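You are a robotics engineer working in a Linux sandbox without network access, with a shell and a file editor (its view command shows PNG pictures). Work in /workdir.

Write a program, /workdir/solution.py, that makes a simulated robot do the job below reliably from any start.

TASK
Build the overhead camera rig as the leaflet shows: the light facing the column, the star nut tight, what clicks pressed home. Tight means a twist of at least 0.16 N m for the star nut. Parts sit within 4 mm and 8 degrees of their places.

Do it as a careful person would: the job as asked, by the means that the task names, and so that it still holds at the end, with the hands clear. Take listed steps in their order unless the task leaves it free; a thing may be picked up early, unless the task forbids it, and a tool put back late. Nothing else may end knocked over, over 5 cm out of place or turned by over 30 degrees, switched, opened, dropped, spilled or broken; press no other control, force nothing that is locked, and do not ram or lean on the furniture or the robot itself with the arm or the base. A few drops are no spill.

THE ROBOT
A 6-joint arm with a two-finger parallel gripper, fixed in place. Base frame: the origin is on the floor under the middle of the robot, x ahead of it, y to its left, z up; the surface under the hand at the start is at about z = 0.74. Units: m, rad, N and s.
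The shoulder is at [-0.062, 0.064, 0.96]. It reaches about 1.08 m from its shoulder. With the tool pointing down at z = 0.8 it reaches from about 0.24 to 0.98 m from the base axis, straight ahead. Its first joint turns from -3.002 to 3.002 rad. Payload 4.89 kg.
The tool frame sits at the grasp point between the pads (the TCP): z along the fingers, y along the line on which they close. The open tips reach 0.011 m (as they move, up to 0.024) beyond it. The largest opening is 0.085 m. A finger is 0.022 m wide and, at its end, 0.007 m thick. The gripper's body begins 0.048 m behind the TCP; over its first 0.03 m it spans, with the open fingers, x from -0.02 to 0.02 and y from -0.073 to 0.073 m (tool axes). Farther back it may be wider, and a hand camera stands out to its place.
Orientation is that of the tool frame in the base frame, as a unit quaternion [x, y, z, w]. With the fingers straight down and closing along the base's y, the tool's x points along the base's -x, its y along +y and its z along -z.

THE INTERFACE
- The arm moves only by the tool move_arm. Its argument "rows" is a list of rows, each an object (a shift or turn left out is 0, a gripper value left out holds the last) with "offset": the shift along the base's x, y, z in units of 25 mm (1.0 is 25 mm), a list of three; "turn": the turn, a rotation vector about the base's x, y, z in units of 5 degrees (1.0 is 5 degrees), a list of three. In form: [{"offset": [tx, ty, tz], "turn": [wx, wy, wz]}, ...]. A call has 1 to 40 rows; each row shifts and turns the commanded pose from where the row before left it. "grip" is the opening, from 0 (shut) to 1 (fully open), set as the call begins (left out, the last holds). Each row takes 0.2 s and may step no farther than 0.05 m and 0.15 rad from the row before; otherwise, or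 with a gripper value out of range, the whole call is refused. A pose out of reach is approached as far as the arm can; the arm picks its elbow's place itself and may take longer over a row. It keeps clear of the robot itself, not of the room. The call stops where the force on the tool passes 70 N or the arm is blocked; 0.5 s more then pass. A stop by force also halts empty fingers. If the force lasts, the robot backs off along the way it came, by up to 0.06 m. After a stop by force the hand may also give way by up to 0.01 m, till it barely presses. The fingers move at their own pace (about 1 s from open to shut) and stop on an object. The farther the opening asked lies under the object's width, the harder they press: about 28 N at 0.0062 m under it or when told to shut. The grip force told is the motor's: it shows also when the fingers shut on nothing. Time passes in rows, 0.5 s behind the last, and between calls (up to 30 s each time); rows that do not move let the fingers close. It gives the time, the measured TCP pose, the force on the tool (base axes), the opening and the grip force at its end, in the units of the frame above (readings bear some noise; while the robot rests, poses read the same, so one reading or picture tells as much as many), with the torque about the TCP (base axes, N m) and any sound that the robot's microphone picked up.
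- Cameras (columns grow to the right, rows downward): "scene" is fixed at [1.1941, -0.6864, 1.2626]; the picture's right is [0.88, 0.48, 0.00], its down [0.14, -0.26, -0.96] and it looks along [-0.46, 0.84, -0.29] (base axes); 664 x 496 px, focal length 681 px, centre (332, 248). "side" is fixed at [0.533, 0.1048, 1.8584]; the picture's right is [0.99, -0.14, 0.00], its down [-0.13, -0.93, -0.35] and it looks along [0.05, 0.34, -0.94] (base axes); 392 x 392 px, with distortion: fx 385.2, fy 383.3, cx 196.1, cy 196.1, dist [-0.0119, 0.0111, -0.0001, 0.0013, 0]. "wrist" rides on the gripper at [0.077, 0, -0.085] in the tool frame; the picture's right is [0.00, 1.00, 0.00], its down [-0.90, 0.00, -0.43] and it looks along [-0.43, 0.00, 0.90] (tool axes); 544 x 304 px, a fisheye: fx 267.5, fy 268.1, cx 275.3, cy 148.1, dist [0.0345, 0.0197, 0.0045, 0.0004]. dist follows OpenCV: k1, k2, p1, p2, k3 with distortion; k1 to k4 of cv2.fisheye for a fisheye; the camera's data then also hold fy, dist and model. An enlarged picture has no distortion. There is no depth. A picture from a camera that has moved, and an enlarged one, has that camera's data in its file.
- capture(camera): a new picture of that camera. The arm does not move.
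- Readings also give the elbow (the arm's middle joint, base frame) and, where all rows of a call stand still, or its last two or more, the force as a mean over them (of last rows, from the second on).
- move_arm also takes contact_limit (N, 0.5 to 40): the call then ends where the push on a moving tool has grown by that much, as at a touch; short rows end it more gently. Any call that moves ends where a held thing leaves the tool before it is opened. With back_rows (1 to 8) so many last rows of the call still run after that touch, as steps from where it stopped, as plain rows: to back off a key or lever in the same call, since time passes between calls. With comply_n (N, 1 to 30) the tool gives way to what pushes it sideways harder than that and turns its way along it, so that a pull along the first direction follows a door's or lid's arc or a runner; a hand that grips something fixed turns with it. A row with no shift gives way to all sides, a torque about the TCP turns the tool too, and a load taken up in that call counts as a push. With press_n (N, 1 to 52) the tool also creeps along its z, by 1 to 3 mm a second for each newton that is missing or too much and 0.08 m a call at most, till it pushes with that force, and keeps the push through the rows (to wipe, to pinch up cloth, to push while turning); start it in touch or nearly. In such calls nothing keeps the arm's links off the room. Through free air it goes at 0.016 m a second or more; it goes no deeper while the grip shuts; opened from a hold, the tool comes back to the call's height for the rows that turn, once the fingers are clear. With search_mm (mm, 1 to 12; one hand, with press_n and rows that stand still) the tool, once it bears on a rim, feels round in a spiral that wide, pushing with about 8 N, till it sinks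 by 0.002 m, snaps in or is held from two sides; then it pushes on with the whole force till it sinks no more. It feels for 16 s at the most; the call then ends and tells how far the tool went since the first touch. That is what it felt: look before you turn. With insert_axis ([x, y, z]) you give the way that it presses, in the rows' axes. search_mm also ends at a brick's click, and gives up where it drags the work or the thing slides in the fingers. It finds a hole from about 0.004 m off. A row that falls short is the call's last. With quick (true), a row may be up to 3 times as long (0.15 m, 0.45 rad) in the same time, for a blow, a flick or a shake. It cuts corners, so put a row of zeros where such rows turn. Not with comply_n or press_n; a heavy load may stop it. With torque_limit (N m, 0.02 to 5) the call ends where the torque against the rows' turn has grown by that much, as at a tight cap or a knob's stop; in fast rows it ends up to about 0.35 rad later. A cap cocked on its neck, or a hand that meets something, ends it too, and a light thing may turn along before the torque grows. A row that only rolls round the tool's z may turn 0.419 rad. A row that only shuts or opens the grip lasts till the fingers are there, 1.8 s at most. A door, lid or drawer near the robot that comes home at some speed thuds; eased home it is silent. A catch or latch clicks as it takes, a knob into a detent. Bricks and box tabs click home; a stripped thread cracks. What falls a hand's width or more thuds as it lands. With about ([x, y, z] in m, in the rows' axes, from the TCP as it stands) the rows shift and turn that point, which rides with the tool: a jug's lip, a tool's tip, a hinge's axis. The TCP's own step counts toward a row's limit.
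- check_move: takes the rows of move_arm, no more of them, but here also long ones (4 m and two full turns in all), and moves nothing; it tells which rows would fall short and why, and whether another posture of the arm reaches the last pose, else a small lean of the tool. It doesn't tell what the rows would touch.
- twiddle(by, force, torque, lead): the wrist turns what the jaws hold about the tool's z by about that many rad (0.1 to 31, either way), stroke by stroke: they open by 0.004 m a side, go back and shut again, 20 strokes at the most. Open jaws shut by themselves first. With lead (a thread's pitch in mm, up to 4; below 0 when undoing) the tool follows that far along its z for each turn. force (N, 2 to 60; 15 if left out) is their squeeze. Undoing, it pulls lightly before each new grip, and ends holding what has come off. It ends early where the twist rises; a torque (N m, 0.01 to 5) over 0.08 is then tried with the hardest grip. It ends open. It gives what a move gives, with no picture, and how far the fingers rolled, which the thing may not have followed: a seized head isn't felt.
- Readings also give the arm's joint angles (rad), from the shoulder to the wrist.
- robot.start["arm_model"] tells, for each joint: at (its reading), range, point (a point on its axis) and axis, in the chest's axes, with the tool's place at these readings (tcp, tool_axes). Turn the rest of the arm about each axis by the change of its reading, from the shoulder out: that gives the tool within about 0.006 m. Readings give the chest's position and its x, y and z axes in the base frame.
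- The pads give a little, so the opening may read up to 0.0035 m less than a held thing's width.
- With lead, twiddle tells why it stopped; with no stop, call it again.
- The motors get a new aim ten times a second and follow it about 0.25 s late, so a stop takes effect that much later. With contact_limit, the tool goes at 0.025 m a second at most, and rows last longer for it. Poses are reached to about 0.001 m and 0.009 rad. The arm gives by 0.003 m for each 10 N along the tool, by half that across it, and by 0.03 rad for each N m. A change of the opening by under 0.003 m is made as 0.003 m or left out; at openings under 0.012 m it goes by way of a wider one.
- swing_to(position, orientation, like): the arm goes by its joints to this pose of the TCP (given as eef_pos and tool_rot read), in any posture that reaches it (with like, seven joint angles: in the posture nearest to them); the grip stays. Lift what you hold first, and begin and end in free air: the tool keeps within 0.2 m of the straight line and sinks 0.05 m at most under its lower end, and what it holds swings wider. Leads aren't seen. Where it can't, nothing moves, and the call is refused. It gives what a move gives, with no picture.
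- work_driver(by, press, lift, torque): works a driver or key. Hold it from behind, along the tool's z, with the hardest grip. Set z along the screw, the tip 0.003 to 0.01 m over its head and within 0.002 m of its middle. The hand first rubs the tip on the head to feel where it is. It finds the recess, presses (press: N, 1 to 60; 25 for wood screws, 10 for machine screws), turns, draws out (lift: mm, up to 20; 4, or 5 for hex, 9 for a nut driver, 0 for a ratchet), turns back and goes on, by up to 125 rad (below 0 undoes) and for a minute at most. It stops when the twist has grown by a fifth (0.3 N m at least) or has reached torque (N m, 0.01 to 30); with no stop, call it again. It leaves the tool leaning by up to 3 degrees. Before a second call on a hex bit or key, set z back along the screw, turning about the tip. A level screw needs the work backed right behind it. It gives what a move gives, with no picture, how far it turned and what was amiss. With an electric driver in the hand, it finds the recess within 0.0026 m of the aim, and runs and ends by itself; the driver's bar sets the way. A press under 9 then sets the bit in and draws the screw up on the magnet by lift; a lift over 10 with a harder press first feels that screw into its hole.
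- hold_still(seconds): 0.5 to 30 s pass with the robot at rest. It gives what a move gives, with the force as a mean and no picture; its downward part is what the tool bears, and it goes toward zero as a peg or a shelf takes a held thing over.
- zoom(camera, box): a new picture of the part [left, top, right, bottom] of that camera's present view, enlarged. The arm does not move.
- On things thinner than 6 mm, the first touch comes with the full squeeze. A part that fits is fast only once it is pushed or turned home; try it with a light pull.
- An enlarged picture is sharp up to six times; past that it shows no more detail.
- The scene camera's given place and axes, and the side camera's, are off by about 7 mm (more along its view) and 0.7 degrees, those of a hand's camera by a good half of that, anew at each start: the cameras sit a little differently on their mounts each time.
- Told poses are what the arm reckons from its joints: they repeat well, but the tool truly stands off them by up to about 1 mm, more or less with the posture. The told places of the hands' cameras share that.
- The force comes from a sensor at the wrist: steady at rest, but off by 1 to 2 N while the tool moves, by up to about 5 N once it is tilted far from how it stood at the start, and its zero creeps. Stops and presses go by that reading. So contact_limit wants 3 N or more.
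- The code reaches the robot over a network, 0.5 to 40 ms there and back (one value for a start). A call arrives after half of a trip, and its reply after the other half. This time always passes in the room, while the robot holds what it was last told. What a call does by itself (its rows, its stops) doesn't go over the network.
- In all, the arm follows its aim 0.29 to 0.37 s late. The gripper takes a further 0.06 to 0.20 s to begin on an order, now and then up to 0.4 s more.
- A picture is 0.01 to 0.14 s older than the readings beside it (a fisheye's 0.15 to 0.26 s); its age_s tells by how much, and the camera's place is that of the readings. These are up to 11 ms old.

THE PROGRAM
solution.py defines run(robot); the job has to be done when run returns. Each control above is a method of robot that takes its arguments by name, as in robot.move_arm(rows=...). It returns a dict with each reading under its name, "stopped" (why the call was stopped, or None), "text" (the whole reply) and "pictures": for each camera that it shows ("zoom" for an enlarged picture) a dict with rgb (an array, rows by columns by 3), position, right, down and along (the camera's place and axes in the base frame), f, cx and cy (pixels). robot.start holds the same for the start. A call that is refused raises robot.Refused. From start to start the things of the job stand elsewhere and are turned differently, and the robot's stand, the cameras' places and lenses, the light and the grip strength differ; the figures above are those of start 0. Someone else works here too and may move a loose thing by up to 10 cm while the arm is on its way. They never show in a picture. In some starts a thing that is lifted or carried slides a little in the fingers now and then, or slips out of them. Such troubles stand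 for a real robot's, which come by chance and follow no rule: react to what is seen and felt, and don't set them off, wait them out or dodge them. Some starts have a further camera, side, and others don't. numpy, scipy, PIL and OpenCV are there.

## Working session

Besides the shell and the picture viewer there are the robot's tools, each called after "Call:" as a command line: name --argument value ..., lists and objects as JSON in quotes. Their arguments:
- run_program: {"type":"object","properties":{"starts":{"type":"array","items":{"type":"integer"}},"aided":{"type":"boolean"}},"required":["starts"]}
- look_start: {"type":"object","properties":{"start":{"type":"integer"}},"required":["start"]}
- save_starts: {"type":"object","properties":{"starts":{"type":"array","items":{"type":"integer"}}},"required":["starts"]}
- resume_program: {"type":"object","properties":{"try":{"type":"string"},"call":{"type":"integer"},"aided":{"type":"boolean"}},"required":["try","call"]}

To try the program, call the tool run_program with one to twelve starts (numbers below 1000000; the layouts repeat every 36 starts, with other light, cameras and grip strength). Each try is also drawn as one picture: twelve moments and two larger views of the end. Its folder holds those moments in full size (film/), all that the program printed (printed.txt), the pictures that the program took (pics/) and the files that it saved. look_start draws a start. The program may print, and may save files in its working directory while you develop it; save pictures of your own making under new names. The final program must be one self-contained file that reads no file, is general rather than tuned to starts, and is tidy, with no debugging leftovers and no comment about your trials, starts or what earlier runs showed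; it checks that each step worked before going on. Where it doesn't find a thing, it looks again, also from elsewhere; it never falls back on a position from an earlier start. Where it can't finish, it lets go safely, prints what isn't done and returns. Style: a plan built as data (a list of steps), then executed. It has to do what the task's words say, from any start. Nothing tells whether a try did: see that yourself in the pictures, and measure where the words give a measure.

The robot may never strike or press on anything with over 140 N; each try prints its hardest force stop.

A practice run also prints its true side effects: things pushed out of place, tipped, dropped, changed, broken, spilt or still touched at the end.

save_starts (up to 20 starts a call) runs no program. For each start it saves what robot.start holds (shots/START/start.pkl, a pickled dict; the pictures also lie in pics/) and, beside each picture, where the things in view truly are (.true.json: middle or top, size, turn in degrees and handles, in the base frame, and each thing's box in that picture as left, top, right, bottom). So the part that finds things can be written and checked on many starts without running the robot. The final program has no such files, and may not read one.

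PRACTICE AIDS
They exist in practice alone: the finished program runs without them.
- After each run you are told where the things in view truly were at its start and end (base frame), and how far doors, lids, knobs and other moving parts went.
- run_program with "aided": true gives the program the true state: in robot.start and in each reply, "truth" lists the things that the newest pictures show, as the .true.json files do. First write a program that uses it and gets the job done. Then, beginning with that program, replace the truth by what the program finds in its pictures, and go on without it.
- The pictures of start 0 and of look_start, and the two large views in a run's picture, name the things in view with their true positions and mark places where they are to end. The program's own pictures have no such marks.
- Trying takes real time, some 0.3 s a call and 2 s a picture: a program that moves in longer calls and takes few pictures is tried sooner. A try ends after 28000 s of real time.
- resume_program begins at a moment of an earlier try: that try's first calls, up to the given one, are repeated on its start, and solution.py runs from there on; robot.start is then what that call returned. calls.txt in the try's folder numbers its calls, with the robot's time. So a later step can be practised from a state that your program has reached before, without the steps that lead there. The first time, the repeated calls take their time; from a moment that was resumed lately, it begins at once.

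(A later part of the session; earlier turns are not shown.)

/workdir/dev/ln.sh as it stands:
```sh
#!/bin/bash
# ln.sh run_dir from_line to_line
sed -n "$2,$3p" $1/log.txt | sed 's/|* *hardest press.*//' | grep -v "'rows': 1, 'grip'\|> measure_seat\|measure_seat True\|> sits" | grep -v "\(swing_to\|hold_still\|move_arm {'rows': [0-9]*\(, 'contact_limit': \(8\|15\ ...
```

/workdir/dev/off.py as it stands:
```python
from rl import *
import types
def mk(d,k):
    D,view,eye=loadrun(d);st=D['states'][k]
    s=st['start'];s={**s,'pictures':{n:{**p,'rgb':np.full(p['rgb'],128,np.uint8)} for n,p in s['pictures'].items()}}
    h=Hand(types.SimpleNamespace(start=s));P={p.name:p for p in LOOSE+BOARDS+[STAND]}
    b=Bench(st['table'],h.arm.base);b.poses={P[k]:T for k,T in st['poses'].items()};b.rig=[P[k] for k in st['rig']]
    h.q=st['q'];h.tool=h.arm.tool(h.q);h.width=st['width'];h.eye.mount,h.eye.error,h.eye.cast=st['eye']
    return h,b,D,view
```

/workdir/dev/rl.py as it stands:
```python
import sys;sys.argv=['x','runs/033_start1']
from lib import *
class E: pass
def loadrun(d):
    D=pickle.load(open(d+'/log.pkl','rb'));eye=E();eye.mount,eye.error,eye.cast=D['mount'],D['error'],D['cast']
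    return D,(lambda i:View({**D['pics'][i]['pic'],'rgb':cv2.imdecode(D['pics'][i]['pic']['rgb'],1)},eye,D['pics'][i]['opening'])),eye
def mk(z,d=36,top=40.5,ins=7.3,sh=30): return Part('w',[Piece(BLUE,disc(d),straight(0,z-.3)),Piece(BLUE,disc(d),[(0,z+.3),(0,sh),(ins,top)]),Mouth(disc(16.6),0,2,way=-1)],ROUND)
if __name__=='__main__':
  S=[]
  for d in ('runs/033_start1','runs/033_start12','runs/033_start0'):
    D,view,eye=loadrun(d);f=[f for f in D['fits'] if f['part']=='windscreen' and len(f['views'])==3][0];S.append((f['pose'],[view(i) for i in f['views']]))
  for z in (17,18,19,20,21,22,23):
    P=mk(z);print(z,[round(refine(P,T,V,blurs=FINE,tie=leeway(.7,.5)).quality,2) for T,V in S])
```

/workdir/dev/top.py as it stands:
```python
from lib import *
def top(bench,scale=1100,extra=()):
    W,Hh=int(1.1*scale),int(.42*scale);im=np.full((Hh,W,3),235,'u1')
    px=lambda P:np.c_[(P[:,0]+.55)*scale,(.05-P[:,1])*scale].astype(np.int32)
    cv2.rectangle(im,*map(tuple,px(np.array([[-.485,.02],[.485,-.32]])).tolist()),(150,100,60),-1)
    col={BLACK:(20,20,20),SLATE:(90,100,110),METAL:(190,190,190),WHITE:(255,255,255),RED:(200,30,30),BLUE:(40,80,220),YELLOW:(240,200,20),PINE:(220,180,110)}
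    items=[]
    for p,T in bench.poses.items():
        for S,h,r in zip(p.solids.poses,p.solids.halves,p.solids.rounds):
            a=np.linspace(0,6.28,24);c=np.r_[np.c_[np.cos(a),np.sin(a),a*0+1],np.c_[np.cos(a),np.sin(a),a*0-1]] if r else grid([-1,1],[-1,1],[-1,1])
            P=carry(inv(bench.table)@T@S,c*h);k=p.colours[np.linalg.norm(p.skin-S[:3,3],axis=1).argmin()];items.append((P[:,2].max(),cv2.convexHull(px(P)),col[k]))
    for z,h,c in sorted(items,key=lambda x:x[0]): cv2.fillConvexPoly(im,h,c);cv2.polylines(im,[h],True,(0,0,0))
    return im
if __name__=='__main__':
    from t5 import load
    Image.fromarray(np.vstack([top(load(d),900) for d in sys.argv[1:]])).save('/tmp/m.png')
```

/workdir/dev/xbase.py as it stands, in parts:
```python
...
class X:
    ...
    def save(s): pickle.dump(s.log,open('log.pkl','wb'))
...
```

```bash
cd /workdir; grep "shift\|fit [0-9]* stand" runs/036_start18/log.txt | cut -c1-170 | sed 's/  */ /g' | awk 'NR<16 || /shift/'; python3 - <<'E'
import sys;sys.path.insert(0,'dev')
from off import *
from top import top
h,b,D,view=mk('runs/036_start18',13)
a=Image.fromarray(top(b,800));f=Image.open('runs/036_start18/film.png');print(f.size)
f=f.crop((0,f.height*55//100,f.width,f.height));f=f.resize((1200,f.height*1200//f.width))
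c=Image.new('RGB',(1200,a.height+f.height));c.paste(a);c.paste(f,(0,a.height));c.save('/tmp/m.png')
E
```

```text
 100.4 fit 6 stand [12, 13] q=0.56 n=308 moved [-0. -0. 0.] [ 0. -0. -0.] at [566.83 517.66 762.51] tilt 0.1
 100.4 shift [ -29.1 -156.4] 70.0 -> [ -29.1 -231.4] 70.0 []
 111.2 fit 7 stand [14] q=0.69 n=175 moved [-0.19 -0.64 0.57] [-0.05 -0.26 -0.08] at [566.64 517.03 763.08] tilt 0.3
 111.2 fit 8 stand [14] q=0.68 n=175 moved [ 0. -0.01 0.03] [ 0. -0.03 -0.01] at [566.64 517.02 763.11] tilt 0.4
 135.6 fit 9 stand [15, 16] q=0.78 n=427 moved [-0.88 0.7 0.52] [ 0. -0.06 0.25] at [518.28 469.49 762.52] tilt 0.1
 135.6 fit 10 stand [15, 16] q=0.78 n=427 moved [ 0.07 -0.02 0.51] [ 0. -0.06 0.01] at [518.28 469.49 762.51] tilt 0.1
 135.6 fit 11 stand [15, 16] q=0.47 n=477 moved [-1.02 -0.52 0.31] [-0.02 -0.12 0.02] at [494.36 457.94 762.31] tilt 0.1
 181.3 fit 18 stand [21] q=0.72 n=140 moved [-0.26 1.18 1.06] [ 0.32 -0.02 -0.09] at [518.02 470.67 763.58] tilt 0.3
 211.4 fit 19 stand [22, 23] q=0.61 n=240 moved [-0. 0. 0.] [-0. -0. -0.] at [518.09 470.03 762.23] tilt 0.2
1105.8 fit 112 stand [105, 106] q=0.49 n=415 moved [ 0. -0. 0.] [ 0. 0. -0.] at [517.91 468.67 762.52] tilt 0.2
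1190.4 fit 119 stand [113, 114] q=0.42 n=374 moved [ 0. -0. -0.] [ 0. 0. -0.] at [518.35 468.48 762.34] tilt 0.3
1235.8 fit 126 stand [119] q=0.66 n=148 moved [-0.78 -0.03 -0.56] [ 0.14 0.12 -0.16] at [517.57 468.45 761.78] tilt 0.5
1284.7 fit 127 stand [120, 121] q=0.53 n=300 moved [-0. -0. 0.] [ 0. -0. 0.] at [517.86 469.21 762.56] tilt 0.3
(1280, 1000)
```

View /tmp/m.png

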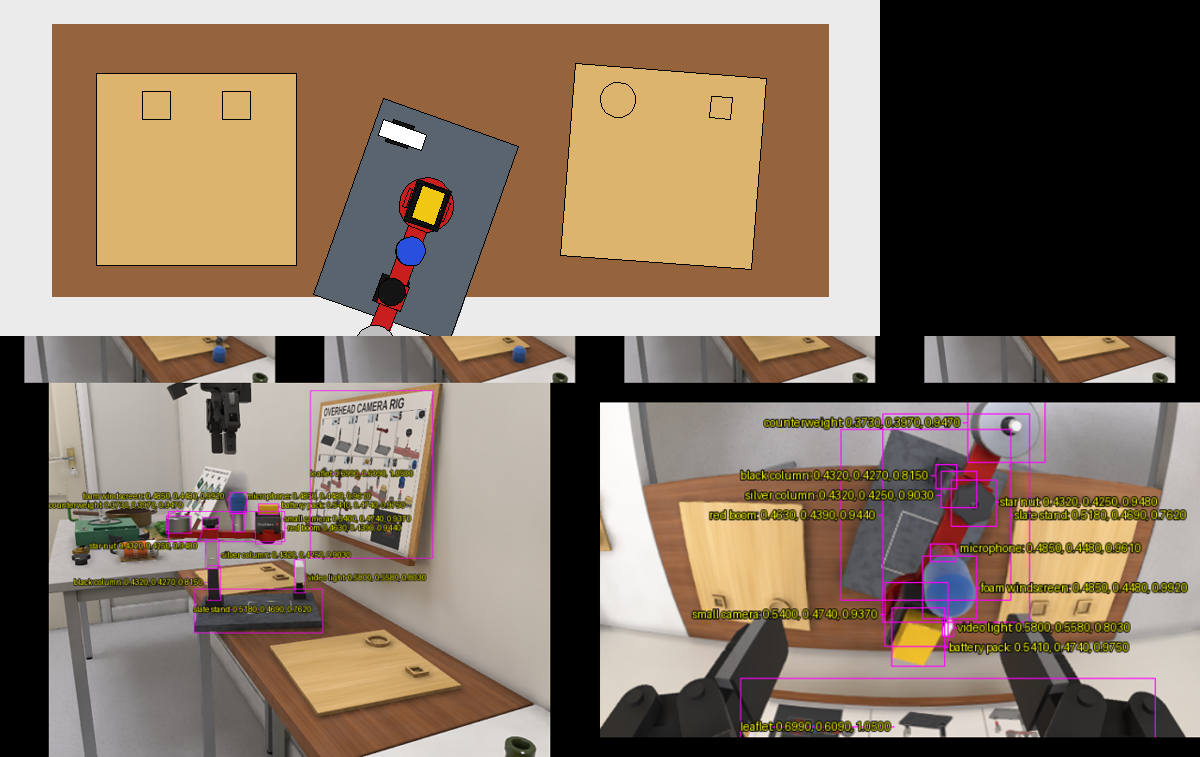

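```bash
cd /workdir; for s in 19 8 12; do echo == $s; grep -n "> free_early\|shift\|stop (\|> drag\|Setback\|SHORT\|= state\|> set_aside" runs/036_start$s/log.txt | sed 's/  */ /g; s/array//g' | cut -c1-170 | grep -v "= state"; done; n=$(grep -n "Setback" runs/036_start19/log.txt | head -1 | cut -d: -f1); W=190 dev/ln.sh runs/036_start19 $((n-9)) $((n+3))
```

```text
== 19
18: 112.3 shift [ 5.49 -113.95] 3.0 -> [ 5.49 -143.95] -11.0 []
34: 148.1 shift [ 5.5 -113.9] 3.0 -> [ 5.5 -143.9] -11.0 []
50: 187.5 shift [ 5.5 -113.87] 3.0 -> [ 5.5 -143.87] -11.0 []
66: 226.2 shift [ 5.56 -113.95] 3.0 -> [ 5.56 -143.95] -11.0 []
91: 264.2 > free_early light #114
92: 264.2 > set_aside light #114
97: 290.3 transfer light 25.08 w 0.056 z [-0.87 0. -0.5 ] at [15.31 0. 73.84] stop (([ 360.05, -135.95, 18. ]), ([1., 0., 0.]))
118: 330.9 > free_early light #143
119: 330.9 > set_aside light #143
125: 345.8 transfer light 23.98 w 0.056 z [-1. 0. -0.] at [13.68 0. 65. ] stop (([ 360.05, -196.05, 18. ]), ([ 1., -0., 0.]))
144: 383.9 > free_early light #168
145: 383.9 > set_aside light #168
151: 398.1 transfer light 23.79 w 0.056 z [-1. 0. -0.] at [13.68 0. 65. ] stop (([ 330. , -208.5, 18. ]), ([ 1., -0., 0.]))
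682:1414.7 shift [ 5.38 -114.58] 2.0 -> [ 5.38 -174.58] 2.0 []
698:1460.3 shift [ 3.84 -150.03] 9.0 -> [ 3.84 -195.03] 9.0 []
724:1525.6 transfer light 7.58 w 0.056 z [-0.97 0. -0.26] at [17.08 0. 69.58] stop (([-300., -178., 8.]), ([-0., -0., 1.]))
747:1598.6 ! Setback in measure_seat there is no way to see the stand
748:1598.6 ! Setback in advance there is no way to see the stand
752:1598.6 ! Setback in measure_seat there is no way to see the stand
753:1598.6 ! Setback in advance there is no way to see the stand
757:1598.6 ! Setback in measure_seat there is no way to see the stand
758:1598.6 ! Setback in advance there is no way to see the stand
762:1642.6 SHORT [ 1.13 -0.28 1.75 1.66 1.5 -1.59] [ 1.15 -0.39 1.51 1.03 1.63 -2.78]
== 8
21: 105.4 > free_early star nut #44
22: 105.4 > set_aside star nut #44
26: 121.3 transfer star nut 4.01 w 0.033 z [-0.26 0. -0.97] at [ 4.42 0. 30.48] stop (([ 375., -250., 8.]), ([-0., 0., 1.]))
48: 156.5 > free_early battery #71
49: 156.5 > set_aside battery #71
54: 173.9 transfer battery 9.15 w 0.03 z [ 0.71 -0. -0.71] at [-12.25 0. 26.25] stop (([ 169., -250., 29.]), ([ 1., 0., -0.]))
75: 221.6 transfer microphone 8.39 w 0.022 z [ 0.26 -0.97 -0. ] at [-5.64 21.06 27. ] stop (([ 390. , -250. , 18.99]), ([0., 1., 0.]))
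77: 221.6 transfer light 5.85 w 0.056 z [-0.97 0. -0.26] at [17.08 0. 69.58] stop (([ 375., -190., 8.]), ([ 0., -0., 1.]))
506:1101.0 transfer battery 6.11 w 0.03 z [-0.97 0. 0.26] at [12.86 0. 10.55] stop (([ 382.78, -242.22, 29. ]), ([1., 0., 0.]))
511:1115.5 ! Setback in take the battery has moved
512:1115.5 ! Setback in advance the battery has moved
524:1142.7 transfer battery 6.65 w 0.03 z [-0.97 0. -0.26] at [12.86 0. 17.45] stop (([ 382.78, -242.22, 29. ]), ([1., 0., 0.]))
714:1533.1 transfer light 5.9 w 0.056 z [-0.97 0. -0.26] at [17.08 0. 69.58] stop (([ 375., -190., 8.]), ([ 0., -0., 1.]))
785:1690.8 SHORT [ 0.9 -0.28 2.07 2.37 2.2 0.12] [ 0.7 -0.42 2.1 2.31 1.85 -0.67]
== 12
18: 102.1 shift [ -0.75 -112.41] 5.0 -> [ -0.75 -187.41] 5.0 []
34: 143.5 shift [ -3.84 -169.57] 12.0 -> [ -3.84 -199.57] 12.0 []
50: 177.6 shift [ -5.52 -187.43] 16.0 -> [ -5.52 -202.43] 16.0 []
66: 211.2 shift [ -6.29 -194.29] 18.0 -> [ -6.29 -209.29] 18.0 []
85: 243.9 > free_early star nut #114
87: 243.9 > drag star nut #114
91: 243.9 transfer microphone 12.35 w 0.06 z [-0.26 -0.97 0. ] at [ 4.35 16.24 30. ] stop (([ 233.79, -223.21, 18.99]), ([ 0., 1., -0.]))
92: 243.9 transfer microphone 11.55 w 0.06 z [-0.26 -0.97 0. ] at [ 3.32 12.37 30. ] stop (([ 53.79, -259.21, 28.99]), ([ 0., 1., -0.]))
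94: 243.9 transfer light 12.73 w 0.056 z [1. 0. 0.] at [-13.68 0. 65. ] stop (([ 402.5, -154. , 18. ]), ([-1., 0., 0.]))
95: 243.9 transfer light 12.54 w 0.056 z [1. 0. 0.] at [-13.68 0. 65. ] stop (([ 44.95, -268.05, 28. ]), ([-1., 0., -0.]))
146: 351.6 > free_early star nut #165
148: 351.6 > drag star nut #165
160: 398.1 > free_early star nut #184
161: 398.1 > set_aside star nut #184
167: 423.0 transfer star nut 24.15 w 0.033 z [ 0.25 -0.43 -0.87] at [-4.27 7.39 28.78] stop (([ -30., -142., 18.]), ([-0., 0., 1.]))
188: 464.8 transfer star nut 8.28 w 0.034 z [-0.61 0.35 -0.71] at [12.84 -7.41 28.83] stop (([-390., -250., 8.]), ([-0., 0., 1.]))
278: 650.9 transfer star nut 8.38 w 0.034 z [-0.61 -0.35 -0.71] at [12.84 7.41 28.83] stop (([-375., -250., 8.]), ([-0., 0., 1.]))
291: 683.9 ! Setback in set_down there is no free way
292: 683.9 ! Setback in advance there is no free way
295: 694.4 ! Setback in set_down there is no free way
514:1150.7 ! Setback in line_up the camera has left the fingers
515:1150.7 ! Setback in advance the camera has left the fingers
623:1397.8 transfer microphone 12.09 w 0.022 z [-0. -0.97 -0.26] at [ 0. 21.06 32.64] stop (([ 360. , -226. , 18.99]), ([0., 1., 0.]))
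745:1656.2 transfer light 13.11 w 0.056 z [-1. 0. -0.] at [17.68 0. 65. ] stop (([ 402.5, -154. , 18. ]), ([1., 0., 0.]))
775:1717.7 transfer light 8.4 w 0.056 z [-0.87 0. -0.5 ] at [15.31 0. 73.84] stop (([ 240., -166., 8.]), ([-0., 0., 1.]))
1594.4 #802 {15,cl: 3} [325.6 570.6 818.9] F [1.5 -0.7 0.3] w 0.0561 34.1 STOP10 
1597.1 = state 12 call 804
1597.1 > advance light #804
1598.6 ! Setback in measure_seat there is no way to see the stand
1598.6 ! Setback in advance there is no way to see the stand
1598.6 = state 13 call 805
1598.6 > advance light #805
```

```bash
cd /workdir; wc -l dev/*.py solution.py; cat dev/h_plan.py
```

```text
    84 dev/a_geo.py
    98 dev/b_arm.py
   168 dev/c_shape.py
   184 dev/d_parts.py
   355 dev/e_vision.py
     5 dev/ed.py
   298 dev/f_motion.py
    17 dev/fd2.py
    22 dev/fd3.py
   123 dev/fitdims.py
   196 dev/g_bench.py
   166 dev/h_plan.py
    11 dev/head.py
    18 dev/hs.py
   232 dev/i_eyes.py
   483 dev/j_job.py
    17 dev/k0.py
    29 dev/lib.py
   119 dev/log.py
     9 dev/off.py
    38 dev/ortho.py
    19 dev/q.py
    13 dev/rl.py
     5 dev/rs.py
    38 dev/run_survey.py
    17 dev/sh.py
     6 dev/t1.py
    11 dev/t2.py
    17 dev/t3.py
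    23 dev/t4.py
    37 dev/t5.py
    16 dev/top.py
    23 dev/v1.py
    18 dev/v2.py
    17 dev/x1.py
    18 dev/x2.py
    44 dev/xbase.py
    17 dev/xh.py
  2395 solution.py
  5406 total


# ---------------------------------------------------------------- the plan

# at: where the part's origin ends on the part that takes it (mm); depth: how far it goes in (mm); weight: the part's (N);
# force: the hardest push (N); lean: of that push toward the column (rad); clicks: it is heard going home; twist: N m
Step = namedtuple('Step', 'part onto at depth weight force lean clicks twist', defaults=[0, False, 0])
PLAN = [
    Step(BLACK_COLUMN, STAND, at=(-95, 0, 18), depth=26, weight=1.2, force=36, clicks=True),
    Step(SILVER_COLUMN, BLACK_COLUMN, at=(0, 0, 95), depth=21, weight=1.0, force=36, clicks=True),
    Step(BOOM, SILVER_COLUMN, at=(0, 0, 65), depth=35, weight=1.6, force=14),
    Step(NUT, SILVER_COLUMN, at=(0, 0, 85), depth=15, weight=0.2, force=36, twist=0.28),
    Step(WEIGHT, BOOM, at=(-66, 0, 14), depth=40, weight=3.9, force=10),
    Step(CAMERA, BOOM, at=(120, 0, -10.5), depth=24.5, weight=1.6, force=8),
    Step(BATTERY, CAMERA, at=(0, 0, 58.5), depth=5, weight=0.5, force=34, lean=0.36, clicks=True),
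    Step(MICROPHONE, BOOM, at=(57, 0, 14), depth=13, weight=0.8, force=34, clicks=True),
    Step(WINDSCREEN, MICROPHONE, at=(0, 0, 40), depth=20, weight=0.1, force=14, clicks=True),
    Step(LIGHT, STAND, at=(95, 55, 18), depth=16, weight=0.6, force=36, clicks=True),
]
STEP_FOR = {step.part: step for step in PLAN}
HOVER, PITCH, THREAD, REGRASP = 0.01, 1 * MM, 7.4 * MM, 2.0
PLAY = np.radians(3.2)  # how far the boom can turn on the column
Transfer = namedtuple('Transfer', 'cost hold width back stopover')  # stopover: where to set the part down, if not at its seat


def unfit(step):
    """Infinite for the holds with which the step cannot be done; what is screwed on has to be held along its axis."""
    holds = holds_of(step.part)
    return np.where(holds.firm & ((holds.poses[:, 2, 2] < -0.99) | (not step.twist)), 0, np.inf)


def seat_costs(hand, bench, step):
    """The cost of each hold for putting the step's part in place."""
    return unfit(step) + reach(hand, step.part, bench.seat(step), step.depth * MM + HOVER, bench.obstacles(step.part)).costs


def resting_costs(hand, bench, part, poses):
    """For each pose in which the part may be set down, the costs of the holds; it should not be left to roll."""
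    world = bench.obstacles(part)
    costs = [reach(hand, part, T, LIFT, world).costs + 0.8 * (part.turns > 4 and abs(T[2, 2]) < 0.99) for T in poses]
    return np.reshape(costs, (len(poses), len(holds_of(part).costs)))


def plan_transfer(hand, bench, part, aside=False, keep_out=Solids(), whim=0.0):
    """How to take a part next: for its seat, directly or by stopovers; or to set it aside where it is handy when it is due."""
    holds, T, later = holds_of(part), bench.poses[part], bench.foreseen(STEP_FOR[part])
    here, final = reach(hand, part, T, LIFT, bench.obstacles(part)), seat_costs(hand, later, STEP_FOR[part])
    first = here.costs + whim * hand.rng.random(len(here.costs))
    totals, places = [first + (np.inf if aside else final)], [None]
    if first.min() < np.inf and totals[0].min() > min(first.min() + final.min(), 2) + REGRASP:
        poses = list(bench.resting_places(part, part.middle(T), keep_out))
        costs = resting_costs(hand, bench, part, poses)
        again = resting_costs(hand, later, part, poses) if aside else costs
        onward = (again + final).min(axis=1)
        hops = np.reshape([(again + row).min(axis=1) for row in again], (len(poses), len(poses))) + REGRASP
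        for _ in range(3):
            onward = np.minimum(onward, (hops + onward).min(axis=1, initial=np.inf))
        onward = np.minimum(onward, 20) if aside else onward
        totals, places = totals + list(first + costs + onward[:, None] + REGRASP), places + poses
    place, k = np.unravel_index(np.argmin(totals), np.shape(totals))
    return Transfer(totals[place][k], here.poses[k], holds.widths[k], holds.backs[k], places[place])


def pick_cost(hand, bench, part, *without):
    """The cost of taking a part from where it lies, were these others not there."""
    return reach(hand, part, bench.poses[part], LIFT, bench.obstacles(part, *without)).costs.min()


def hemmed_in(hand, bench, step):
    """Whether the step's part is better freed early than when it is due and the rig stands in the way."""
    waiting = plan_transfer(hand, bench.foreseen(step), step.part).cost
    return waiting == np.inf or (waiting > 9 and plan_transfer(hand, bench, step.part, aside=True).cost < waiting - 2)


def blockers_of(hand, bench, part):
    """The neighbours, due after a part, that keep the fingers from it and can themselves be taken."""
    others = [step.part for step in PLAN[PLAN.index(STEP_FOR[part]) + 1:] if step.part in bench.poses and step.part not in bench.rig]
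    others.sort(key=lambda other: part.solids.at(bench.poses[part]).distance(carry(bench.poses[other], other.hull), 0.3).min())
    limit = min(pick_cost(hand, bench, part) - 1, 3)
    return [other for other in others[:3] if pick_cost(hand, bench, part, other) < limit and pick_cost(hand, bench, other) < np.inf]


def plan_hold(hand, bench, part, rise=0, extra=0):
    """How to take hold of a part that stays where it is, or nearly."""
    holds, here = holds_of(part), reach(hand, part, bench.poses[part], rise, bench.obstacles(part))
    k = np.argmin(here.costs + extra)
    if (here.costs + extra)[k] == np.inf:
        raise Setback(f'there is no way to take hold of the {part.name}')
    return Transfer(here.costs[k], here.poses[k], holds.widths[k], holds.backs[k], None)


def plan_regrip(hand, bench, step):
    """How to take hold of a part that is in its seat, to go on with its step."""
    return plan_hold(hand, bench, step.part, 4 * MM, unfit(step))


def plan_drag(hand, bench, part):
    """How to draw a part with the finger tips to where it can be taken: the tool's pose on it and the shift, or None."""
    T, world = bench.poses[part], bench.obstacles(part)
    hull, middle, options = carry(T, part.hull), part.middle(T), []
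    for shift in np.concatenate([spin(Z, np.arange(12) * np.pi / 6)[..., 0] * length for length in (0.04, 0.07, 0.11)]):
        gaps = world.distance(hull + 3 * MM * Z + np.linspace(0, shift, 8)[:, None]).min(axis=1)
        if gaps.min() > min(gaps[0], 0) - MM and carry(inv(bench.table), hull + shift)[:, 1].min() > -0.29:
            costs = np.sort(reach(hand, part, shifted(T, shift), LIFT, world).costs)
            if costs[0] < np.inf:
                options.append((np.minimum(costs[:8], 8).mean() + 15 * np.linalg.norm(shift), shift))
    tops = carry(T, part.skin[part.normals @ T[2, :3] > 0.85])
    tops = tops[np.argsort(np.linalg.norm((tops - middle)[:, :2], axis=1))][:60:4]
    for _, shift in sorted(options, key=lambda option: option[0])[:4] if len(tops) else ():
        tools = np.concatenate([fingertips_on(top, [0, 15, 30, 45]) for top in tops])
        costs = (access(hand, shifted(tools, 7 * MM * Z), 0, 0, LIFT, bench.obstacles())
                 + access(hand, shifted(tools, shift + 7 * MM * Z), 0, 0, LIFT, world)
                 + 150 * np.repeat(np.linalg.norm((tops - middle)[:, :2], axis=1), len(tools) // len(tops)))
        if costs.min() < np.inf:
            return tools[costs.argmin()], shift
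    return None


def awkwardness(hand, bench, stand, bound):
    """How hard the remaining steps would be with the stand at this pose; infinite once it passes the bound."""
    trial = copy(bench)
    trial.table, trial.last_seen = bench.table @ pose(None, -6 * MM * Y), {}
    trial.poses = {part: T for part, T in bench.poses.items() if part in bench.rig + BOARDS}
    trial.move(STAND, stand)
    steps, total = [step for step in PLAN if step.part not in bench.rig], 0
    for step in steps:
        trial.poses[step.part] = seat = trial.seat(step) @ pose(spin(Z, PLAY * (step.part is BOOM)))
        way = np.concatenate([carry(shifted(seat, rise * Z), step.part.hull) for rise in (0, step.depth * MM + HOVER)])
        total += 6 * ramp(bench.room().distance(way).min(), 12 * MM, 0) ** 2
    for step in steps[::-1]:
        if total < bound:
            total += max(seat_costs(hand, trial, step).min() - 1, 0)
        del trial.poses[step.part]
    return total if total < bound else np.inf


def between(A, B, shares):
    """Poses on the straight way from A to B."""
    return pose(spin(rotvec(B[:3, :3] @ A[:3, :3].T), shares) @ A[:3, :3], A[:3, 3] + np.outer(shares, B[:3, 3] - A[:3, 3]))


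def plan_shift(hand, bench, urge):
    """The least shift of the stand that leaves room to build, if one is needed: its goal, what it sweeps, the parts in its way."""
    now, table = bench.poses[STAND], bench.table
    best, shift = awkwardness(hand, bench, now, np.inf) + urge, None
    moves = grid(np.array([0, -25, 25]) * MM, np.arange(0, -0.121, -0.015), np.radians([0, -14, 14, -28, 28, -45, 45, -70, 70]))
    prices = 1.5 + 12 * np.hypot(moves[:, 0], moves[:, 1]) + 3 * np.abs(moves[:, 2])
    picks = reach(hand, STAND, now, 0, bench.obstacles(STAND)).costs
    fixed = bench.room() + bench.things(without=LOOSE + [STAND])
    outline = STAND.points[STAND.points[:, 2] < 2 * MM][::3] + 5 * MM * Z
    for k in np.argsort(prices)[1:]:
        if prices[k] >= best:
            break
        goal = shifted(pose(spin(Z, moves[k, 2]) @ now[:3, :3], now[:3, 3]), table[:3, :3] @ (*moves[k, :2], 0))
        way = between(now, goal, np.linspace(0, 1, 9))
        gaps = fixed.distance(carry(way, outline)).min(axis=1)
        if (inv(table) @ goal)[1, 3] < -0.25 or gaps.min() < min(gaps[0] - MM, 3 * MM):
            continue
        swept = sum((STAND.solids.at(T) for T in way), Solids())
        blockers = [part for part, T in bench.poses.items()
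                    if part in LOOSE and part not in bench.rig and swept.distance(carry(T, part.hull)).min() < 4 * MM]
        price = prices[k] + REGRASP * len(blockers)
        total = price + awkwardness(hand, bench, goal, best - price)
        if total < best and (picks + reach(hand, STAND, goal, 0, bench.obstacles(*bench.rig, *blockers)).costs).min() < np.inf:
            best, shift = total, (goal, swept, blockers)
    return shift
```

```bash
cd /workdir; cat dev/j_job.py
```

```text
# ---------------------------------------------------------------- doing the work

PAD_FRICTION, LIGHT_PULL, SQUASH = 0.75, 3.0, 5 * MM


class Builder:
    """Carries out the plan."""

    def __init__(self, robot):
        self.hand = hand = Hand(robot)
        pictures = robot.start['pictures']
        self.bench = Bench(find_table([pictures['scene'], pictures['wrist']], hand.arm.base).pose, hand.arm.base)
        self.scout, self.planned_for, self.fast = Scout(hand, self.bench), None, set()
        self.setbacks = self.detours = self.surveyed = self.reviews = 0
        self.chances = dict.fromkeys(LOOSE, 3)  # how often each part may yet be handled ahead of its step

    def go(self, tool):
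        """Travels to a tool pose."""
        goal = self.hand.arm.joints(tool)
        if self.hand.arm.slack(goal) < -0.03 or not self.hand.travel(goal, self.bench.obstacles(), self.bench.table):
            raise Setback('there is no free way')

    def opening_for(self, part, tool, width, back):
        """The widest useful opening with which the fingers pass freely to or from a hold."""
        way, world = shifted(np.tile(tool, (4, 1, 1)), -np.outer(np.linspace(0, back, 4), tool[:3, 2])), self.bench.obstacles(part)
        openings = np.minimum(width + 2 * (SIDE_GAP + np.arange(5) * MM), FULL_OPENING)
        gaps = [min(finger_gap(way, opening, world).min(), (opening - width) / 2 - 3 * MM) for opening in openings]
        return openings[np.argmax(gaps + 0.05 * openings)]

    def take(self, part, transfer, views):
        """Shuts the fingers on a part, after a last look at it."""
        hand, bench = self.hand, self.bench
        tool = bench.poses[part] @ transfer.hold
        opening = self.opening_for(part, tool, transfer.width, transfer.back)
        hand.grip(opening)
        self.go(shifted(tool, -transfer.back * tool[:3, 2]))
        hand.rest()
        near = part.hull[np.linalg.norm(part.hull - transfer.hold[:3, 3], axis=1) < 0.1]
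        view, hiders = hand.snap(carry(bench.poses[part], near)), bench.hiders(part)
        fit = refine(part, bench.poses[part], views + [view], hiders, FINE, leeway(3, 0.3 if part is STAND else 5))
        last = refine(part, fit.pose, [view], hiders, FINE[-1:])
        if last.quality < 0.3 - 0.02 * self.setbacks and last.shown > 25:
            raise Setback(f'the {part.name} has moved')
        bench.poses[part], tool = fit.pose, fit.pose @ transfer.hold
        hand.slide(shifted(tool, -(transfer.back - 0.008) * tool[:3, 2]), 0.05)
        hand.slide(tool, 0.02, contact_limit=6)
        if hand.stopped or not self.clasp(part, transfer.width):
            hand.grip(opening)
            hand.withdraw(transfer.back)
            raise Setback(f'the fingers did not get hold of the {part.name}')
        hand.load = Load(part, inv(hand.tool) @ bench.poses.pop(part), transfer.width if part.squashed else hand.width)

    def clasp(self, part, width):
        """Shuts the fingers on a part of this width, lightly on a soft one; True if they hold it."""
        hand = self.hand
        if not part.squashed:
            hand.grip(0)
            return hand.squeeze > 5 and abs(hand.width - width) < 4.5 * MM
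        for _ in range(3):
            if hand.cradle(width - SQUASH) and hand.squeeze > 1.5:
                return True
            hand.grip(width + 2 * SIDE_GAP)
        return False

    def lift(self, height):
        self.hand.feel_to(shifted(self.hand.tool, height * Z), limit=15)
        self.scout.check_load()

    def release(self):
        """Lets go of the load where it is and draws back."""
        hand, (part, grip, width) = self.hand, self.hand.load
        back = run_up(part, inv(grip), width)
        self.bench.poses[part], hand.load = hand.tool @ grip, None
        hand.grip(self.opening_for(part, hand.tool, width, back))
        hand.withdraw(back)

    def placement(self, T, rise):
        """Of the equal ways to bring the load down to pose T, the best one's cost and turn."""
        part, grip, width = self.hand.load
        tools, back = T @ part.symmetries @ inv(grip), run_up(part, inv(grip), width)
        costs = access(self.hand, tools, width, back, rise[2], self.bench.obstacles(), least=-1.5 * MM)
        return costs.min(), part.symmetries[costs.argmin()]

    def hover(self, T, rise, points=()):
        """Brings the load over a pose and measures it there; returns its turn and a view that shows the points, too."""
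        hand = self.hand
        for _ in range(3):
            cost, symmetry = self.placement(T, rise)
            if cost == np.inf:
                break
            self.go(shifted(T, rise) @ symmetry @ inv(hand.load.grip))
            before, view = hand.load.grip, self.scout.check_load(points)
            distance, angle = hand.load.part.differ(before, hand.load.grip)
            if distance < 4 * MM and angle < 0.08:
                return symmetry, view
        raise Setback(f'the {hand.load.part.name} cannot be put there as it is held')

    def set_down(self, T):
        """Stands the load at a pose on the table and lets go of it."""
        hand = self.hand
        symmetry, _ = self.hover(T, LIFT * Z)
        hand.settle_at(shifted(T, 8 * MM * Z) @ symmetry @ inv(hand.load.grip))
        hand.slide(shifted(hand.tool, -14 * MM * Z), 0.005, contact_limit=3)
        hand.require_load()
        self.release()

    def height(self, step):
        """How far the load is above its seat."""
        return (inv(self.bench.seat(step)) @ self.hand.tool @ self.hand.load.grip)[2, 3]

    def way_in(self, step):
        """The direction in which the step's part is pressed."""
        return self.bench.poses[STAND][:3, :3] @ spin(Y, step.lean) @ -Z

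    def line_up(self, step):
        """Brings the load just over its seat, checking both on the way."""
        hand, bench, depth = self.hand, self.bench, step.depth * MM
        seat = bench.seat(step)
        mouth = carry(seat, grid([-0.02, 0.02], [-0.02, 0.02], [depth - 0.02, depth]))
        symmetry, view = self.hover(seat, (depth + HOVER) * seat[:3, 2], mouth)
        hiders = bench.hiders(step.onto) + step.part.solids.at(hand.tool @ hand.load.grip)
        fit = refine(step.onto, bench.poses[step.onto], [view], hiders, FINE, leeway(0.7, 0.2))
        if fit.quality > 0.4:
            bench.move(step.onto, fit.pose)
        elif fit.quality < 0.12 and fit.shown > 60:
            raise Setback(f'the {step.onto.name} has moved')
        hand.settle_at(bench.seat(step) @ pose(None, (depth + 3 * MM) * Z) @ symmetry @ inv(hand.load.grip))

    def lower(self, step):
        """Feels the load down into its seat, searching for the opening if it meets the rim."""
        hand, down = self.hand, -self.bench.seat(step)[:3, 2]
        entered = THREAD + 3 * MM if step.twist else (step.depth - 8 if step.part.squashed else np.clip(step.depth / 2, 4, 6)) * MM
        for attempt in range(4):
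            for height, speed in ((step.depth * MM - 7 * MM, 0.005), (-1.5 * MM, 0.01)):
                if self.height(step) > max(height, -1.5 * MM) + MM:
                    hand.slide(shifted(hand.tool, (self.height(step) - height) * down), speed, contact_limit=4 + attempt)
                    if hand.stopped:
                        break
            hand.require_load()
            if step.part.squashed:
                self.scout.check_load()
            if self.height(step) < entered:
                return
            if attempt in (1, 2) and not step.part.squashed:
                hand.bear(down, 9, search_mm=4)
                hand.bear(down, 1)
        hand.slide(shifted(hand.tool, (self.height(step) - step.depth * MM - HOVER) * down), 0.03)
        raise Setback(f'the {step.part.name} did not find its way in')

    def press(self, step):
        """Pushes the load home as hard as the hold allows; True if something clicked."""
        hand, before = self.hand, self.hand.clicks
        if step.clicks or step.twist:
            hand.push(self.way_in(step), min(step.force, PAD_FRICTION * hand.squeeze), lambda: hand.clicks > before)
        elif self.height(step) > 1.5 * MM:
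            hand.push(self.way_in(step), step.force, lambda: self.height(step) < 0)
        hand.require_load()
        hand.load = hand.load._replace(grip=inv(hand.tool) @ shifted(hand.tool @ hand.load.grip, max(-self.height(step), 0) * Z))
        return hand.clicks > before

    def touch(self, tool):
        """Feels the shut finger tips down onto something at a tool pose."""
        self.hand.grip(0)
        self.go(shifted(tool, LIFT * Z))
        self.hand.slide(shifted(tool, -4 * MM * Z), 0.01, contact_limit=4)

    def tamp(self, step):
        """Presses a part that stands in its seat with the shut finger tips."""
        hand, bench, before = self.hand, self.bench, self.hand.clicks
        top = carry(bench.poses[step.part], step.part.corners[:, 2].max() * Z[None])
        tools = fingertips_on(top, [0, 15, 30])
        costs = access(hand, tools, 0, 0, LIFT, bench.obstacles(step.part)) + 3 * angle_between(tools[:, :3, 2], -Z)
        if costs.min() == np.inf:
            raise Setback(f'there is no way to press on the {step.part.name}')
        self.touch(tools[costs.argmin()])
        hand.push(self.way_in(step), step.force, lambda: hand.clicks > before)
        hand.slide(shifted(hand.tool, LIFT * Z), 0.05)

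    def drag(self, part):
        """Draws a part that the fingers cannot get around to a freer place; False if there is no way to."""
        hand, bench = self.hand, self.bench
        plan = plan_drag(hand, bench, part) and self.scout.locate(part) and plan_drag(hand, bench, part)
        if not plan:
            return False
        tool, shift = plan
        self.touch(tool)
        force = 6 + 2 * STEP_FOR[part].weight
        hand.bear(-Z, force)
        hand.slide(shifted(hand.tool, shift), 0.02, press_n=force, insert_axis=(-Z).tolist())
        hand.bear(-Z, 1, rows=8)
        hand.slide(shifted(hand.tool, LIFT * Z), 0.05)
        bench.poses[part] = shifted(bench.poses[part], 0.6 * shift)
        return True

    def secure(self):
        """Tries the column with a light pull at the nut; if a joint of it has let go, sets it upright and presses it home."""
        hand, bench, nut = self.hand, self.bench, STEP_FOR[NUT]
        weight = sum(step.weight for step in PLAN if step.part in bench.rig or bench.at_seat(step.part))
        for attempt in range(6):
            if not hand.load:
                views = self.scout.view_seat(nut)
                self.scout.sits(nut, views)
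                self.take(NUT, plan_regrip(hand, bench, nut), views)
            if hand.tug(weight + LIGHT_PULL) and (hand.clicks >= 0 or attempt > 1):
                hand.pops, hand.clicks = 0, max(hand.clicks, 0)
                return
            held = hand.tool @ hand.load.grip
            hand.settle_at(pose(frame(Z, held[:3, 0]), (*bench.seat(PLAN[0])[:2, 3], held[2, 3])) @ inv(hand.load.grip))
            if not self.press(nut):
                self.release()
                self.tamp(nut)
        raise Setback('the column does not hold')

    def free_roll(self):
        """The range of the last joint within which the hand can turn where it is."""
        hand = self.hand
        q = np.tile(hand.q, (121, 1))
        q[:, 5] = np.linspace(hand.arm.low[5] + 0.1, hand.arm.high[5] - 0.1, len(q))
        world = self.bench.obstacles(BOOM, SILVER_COLUMN)
        gaps = np.minimum(hand.arm.gap(q, world), finger_gap(hand.arm.tool(q), hand.load.width + 3 * SIDE_GAP, world))
        blocked = q[gaps < min(2 * MM, gaps[np.abs(q[:, 5] - hand.q[5]).argmin()] - MM), 5]
        return max([q[0, 5], *blocked[blocked < hand.q[5]] + 0.05]), min([q[-1, 5], *blocked[blocked > hand.q[5]] - 0.05])

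    def unwind(self):
        """Takes the twist off the nut; if it has made a joint of the column let go, squares that up."""
        if self.hand.twist > 0.12:
            self.hand.roll(-0.025)
        if self.hand.pops:
            self.hand.roll(-PLAY, 0.012)

    def regrip(self, step, height):
        """Opens, turns back by whole points of the star, goes down to the nut's height and shuts again."""
        hand, point = self.hand, np.pi / 3
        self.unwind()
        if hand.pops:
            self.secure()
        back = np.floor((hand.q[5] - self.free_roll()[0]) / point) * point
        hand.grip(hand.load.width + 3 * SIDE_GAP)
        hand.roll(-back, 0.4, self.height(step) - height)
        hand.grip(0)
        if abs(hand.width - hand.load.width) > 3 * MM:
            raise Setback('the fingers have lost the star nut')

    def screw(self, step):
        """Runs the held nut down, stroke by stroke, and tightens it."""
        hand, height = self.hand, self.height(step)
        for _ in range(60):
            if self.free_roll()[1] - hand.q[5] < 0.8:
                self.regrip(step, max(height, 0))
            start, end = hand.q[5], self.free_roll()[1]
            stroke = min(end - start, 5.2)
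            if hand.twist < 0.07:
                hand.roll(stroke, 0.13, stroke / 2 / np.pi * PITCH, torque_limit=0.07)
            for creep in range(60):
                if hand.twist >= step.twist:
                    self.unwind()
                    return self.secure()
                if end - hand.q[5] < 0.03 or (creep > 8 and hand.twist < 0.07):
                    break
                hand.roll(0.025 if hand.twist > 0.15 else 0.05)
            height -= (hand.q[5] - start) / 2 / np.pi * PITCH
            if height < -THREAD:
                break
        raise Setback('the star nut does not get tight')

    def set_aside(self, part, keep_out=Solids()):
        """Moves a part to a free place; False if there is no way to."""
        views = self.scout.locate(part)
        transfer = plan_transfer(self.hand, self.bench, part, True, keep_out, self.setbacks / 2)
        if transfer.cost == np.inf:
            return False
        self.take(part, transfer, views)
        self.lift(LIFT)
        self.set_down(transfer.stopover)
        return True

    def make_room(self, urge=0):
        """Draws the stand clear of the wall, if the rig cannot well be built where it is."""
        hand, bench = self.hand, self.bench
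        if not urge and self.planned_for is not None and STAND.differ(self.planned_for, bench.poses[STAND])[0] < 5 * MM:
            return
        for attempt in range(4):
            shift = plan_shift(hand, bench, 0 if attempt else urge)
            if shift is None:
                break
            goal, swept, blockers = shift
            for part in blockers:
                if not self.set_aside(part, swept):
                    self.clear_for(part)
                    raise Setback(f'the {part.name} is still in the way of the stand')
            now, there = bench.poses[STAND], reach(hand, STAND, goal, 0, bench.obstacles(*bench.rig))
            self.take(STAND, plan_hold(hand, bench, STAND, extra=there.costs), [])
            hand.follow(between(now, goal, np.linspace(0, 1, 26)[1:]) @ inv(hand.load.grip), contact_limit=35)
            self.release()
            bench.poses[STAND], moved = now, bench.poses[STAND]
            bench.move(STAND, moved)
            self.scout.measure_stand()
        self.planned_for = bench.poses[STAND]

    def clear_for(self, part):
        """Sets aside a neighbour that keeps the fingers from a part, else draws the part out; False if neither can be done."""
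        around = part.solids.at(self.bench.poses[part]).grown(0.06)
        return any(self.set_aside(other, around) for other in blockers_of(self.hand, self.bench, part)) or self.drag(part)

    def free_early(self, step):
        """Frees a part that is not yet due, unless that will be easier after the next steps; True if something was moved."""
        stages = [self.bench.foreseen(earlier) for earlier in self.missing()[:self.missing().index(step)]]
        costs = [pick_cost(self.hand, stage, step.part) for stage in stages]
        if min(costs) == np.inf:
            return self.clear_for(step.part)
        return costs[0] < min(costs) + 0.5 and self.set_aside(step.part)

    def think_ahead(self):
        """Deals with the parts that would be hard to take once the rig has grown."""
        for step in self.missing()[1:]:
            while self.chances[step.part] and step.part in self.bench.poses:
                if not hemmed_in(self.hand, self.bench, step):
                    self.chances[step.part] = 0
                    break
                self.chances[step.part] -= 1
                if not self.free_early(step):
                    self.chances[step.part] += 1
                    break

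    def bring(self, step):
        """Takes the step's part and brings it into its seat; False if it only got as far as a stopover."""
        hand, bench, part = self.hand, self.bench, step.part
        views = self.scout.locate(part)
        across, height, tilt, turn = self.scout.misfit(step, bench.poses[part])
        if across < 3.5 * MM and -5 * MM < height < step.depth * MM - 2 * MM and max(tilt, turn) < 0.12:
            self.take(part, plan_regrip(hand, bench, step), views)
            if step.clicks and hand.tug(step.weight + LIGHT_PULL / (3 if part is BATTERY else 1)):
                self.fast.add(part)
        else:
            rise = max(LIFT, bench.at_seat(part) * (step.depth * MM + HOVER - height))
            transfer = plan_transfer(hand, bench, part, whim=self.setbacks / 2)
            if transfer.cost == np.inf:
                free = self.detours > 1 and plan_transfer(hand, bench, part, aside=True).cost < np.inf
                if free or seat_costs(hand, bench, step).min() == np.inf:
                    self.make_room(urge=3)
                elif not self.clear_for(part):
                    raise Setback(f'there is no way to take the {part.name}')
                return False
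            self.take(part, transfer, views)
            self.fast.discard(part)
            self.lift(rise)
            if transfer.stopover is not None:
                self.set_down(transfer.stopover)
                return False
            self.line_up(step)
        if part not in self.fast:
            self.lower(step)
        return True

    def make_fast(self, step):
        """Goes on until the step's click has been heard and every joint that let go is home again; True if that took work."""
        hand, worked = self.hand, False
        for attempt in range(3):
            if hand.clicks < step.clicks and hand.pops and NUT in self.fast:
                self.secure()
                self.release()
                worked = True
            pressed_in_vain = step.part.squashed and attempt == 2 and self.setbacks > 2
            if hand.clicks >= step.clicks or not step.clicks or step.part in self.fast or pressed_in_vain:
                self.fast.add(step.part)
                return worked or attempt > 0
            if attempt < 2:
                self.tamp(step)
        raise Setback(f'the {step.part.name} did not click')

    def seated(self, step):
        return self.scout.sits(step, self.scout.view_seat(step), step.clicks and step.part in self.fast)

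    def advance(self, step):
        """Takes the step's part one move nearer to its seat; adds it to the rig once it is seen to sit."""
        hand, bench, scout, part = self.hand, self.bench, self.scout, step.part
        if not scout.measure_seat(step):
            if step.onto is not STAND:
                bench.rig = [member for member in bench.rig if member not in bench.built_on(step.onto)]
            raise Setback(f'the {step.onto.name} is not in its place')
        self.make_room()
        self.think_ahead()
        placed = bench.at_seat(part) and (part in self.fast or not (step.clicks or step.twist))
        if not (placed and self.seated(step)):
            if not self.bring(step):
                self.detours += 1
                if self.detours > 5:
                    raise Setback(f'the {part.name} gets no nearer to its place')
                return
            if step.twist:
                self.screw(step)
                self.fast.add(part)
            elif part not in self.fast and not part.squashed and self.press(step) and not hand.pops:
                self.fast.add(part)
            self.release()
            if part.squashed and hand.clicks < 1:
                self.tamp(step)
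            if not self.seated(step):
                raise Setback(f'the {part.name} does not sit')
        if self.make_fast(step) and not self.seated(step):
            raise Setback(f'the {part.name} does not sit any more')
        bench.rig.append(part)
        hand.clicks, hand.pops = 0, 0 if NUT in self.fast else hand.pops
        self.setbacks = self.detours = self.surveyed = 0

    def review(self):
        """Looks over what tops the finished rig; a part that does not sit any more is taken off the list of what is done."""
        bench, steps = self.bench, [STEP_FOR[part] for part in (WEIGHT, BATTERY, WINDSCREEN)]
        points = np.concatenate([carry(bench.poses[part], part.hull[::4]) for part in bench.built_on(BOOM)])
        views = self.scout.inspect(BOOM, carry(inv(bench.poses[BOOM]), points), 3)
        for step in steps:
            if not self.scout.sits(step, views, proven=True):
                bench.rig.remove(step.part)

    def let_go(self):
        """Frees the hand: leaves the load in its seat if it is in there, else sets it down on the table."""
        hand, bench = self.hand, self.bench
        if not hand.load:
            return
        hand.rest()
        part, step = hand.load.part, STEP_FOR.get(hand.load.part)
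        T = hand.tool @ hand.load.grip
        if not hand.holds_load():
            hand.load = None
            if step and not bench.at_seat(part, T):
                return self.scout.look_around()
            bench.poses[part] = T
            return hand.spread(bench.obstacles())
        if not step or (bench.at_seat(part, T) and self.height(step) < step.depth * MM):
            return self.release()
        poses = list(bench.resting_places(part, hand.tool[:3, 3], Solids()))
        if not poses:
            raise Setback(f'there is no room to set the {part.name} down')
        self.set_down(min(poses, key=lambda T: self.placement(T, LIFT * Z)[0] + self.setbacks * hand.rng.random()))

    def missing(self):
        return [step for step in PLAN if step.part not in self.bench.rig]

    def proceed(self):
        """Does the next thing that is due; False when nothing is left."""
        self.let_go()
        if STAND not in self.bench.poses:
            self.scout.explore()
        elif self.setbacks >= self.surveyed + 3:
            self.surveyed = self.setbacks
            self.scout.look_around()
        elif self.missing():
            self.advance(self.missing()[0])
        elif self.reviews < 3:
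            self.review()
            self.reviews += 1 if self.missing() else 3
        else:
            return False
        return True

    def leave(self):
        """Frees the hand and takes it clear of the work; False while it is not."""
        self.let_go()
        if STAND in self.bench.poses:
            self.scout.stand_back()
        return False

    def persist(self, action, rounds, patience):
        """Repeats an action as long as it has more to do, and tries it again after a setback."""
        for _ in range(rounds):
            try:
                if not action():
                    return
            except Setback as setback:
                print(setback)
                self.setbacks += 1
                if self.setbacks > patience:
                    return


def run(robot):
    builder = Builder(robot)
    builder.persist(builder.proceed, rounds=120, patience=10)
    builder.persist(builder.leave, rounds=6, patience=20)
    if builder.missing():
        print('not done:', ', '.join(step.part.name for step in builder.missing()))
```

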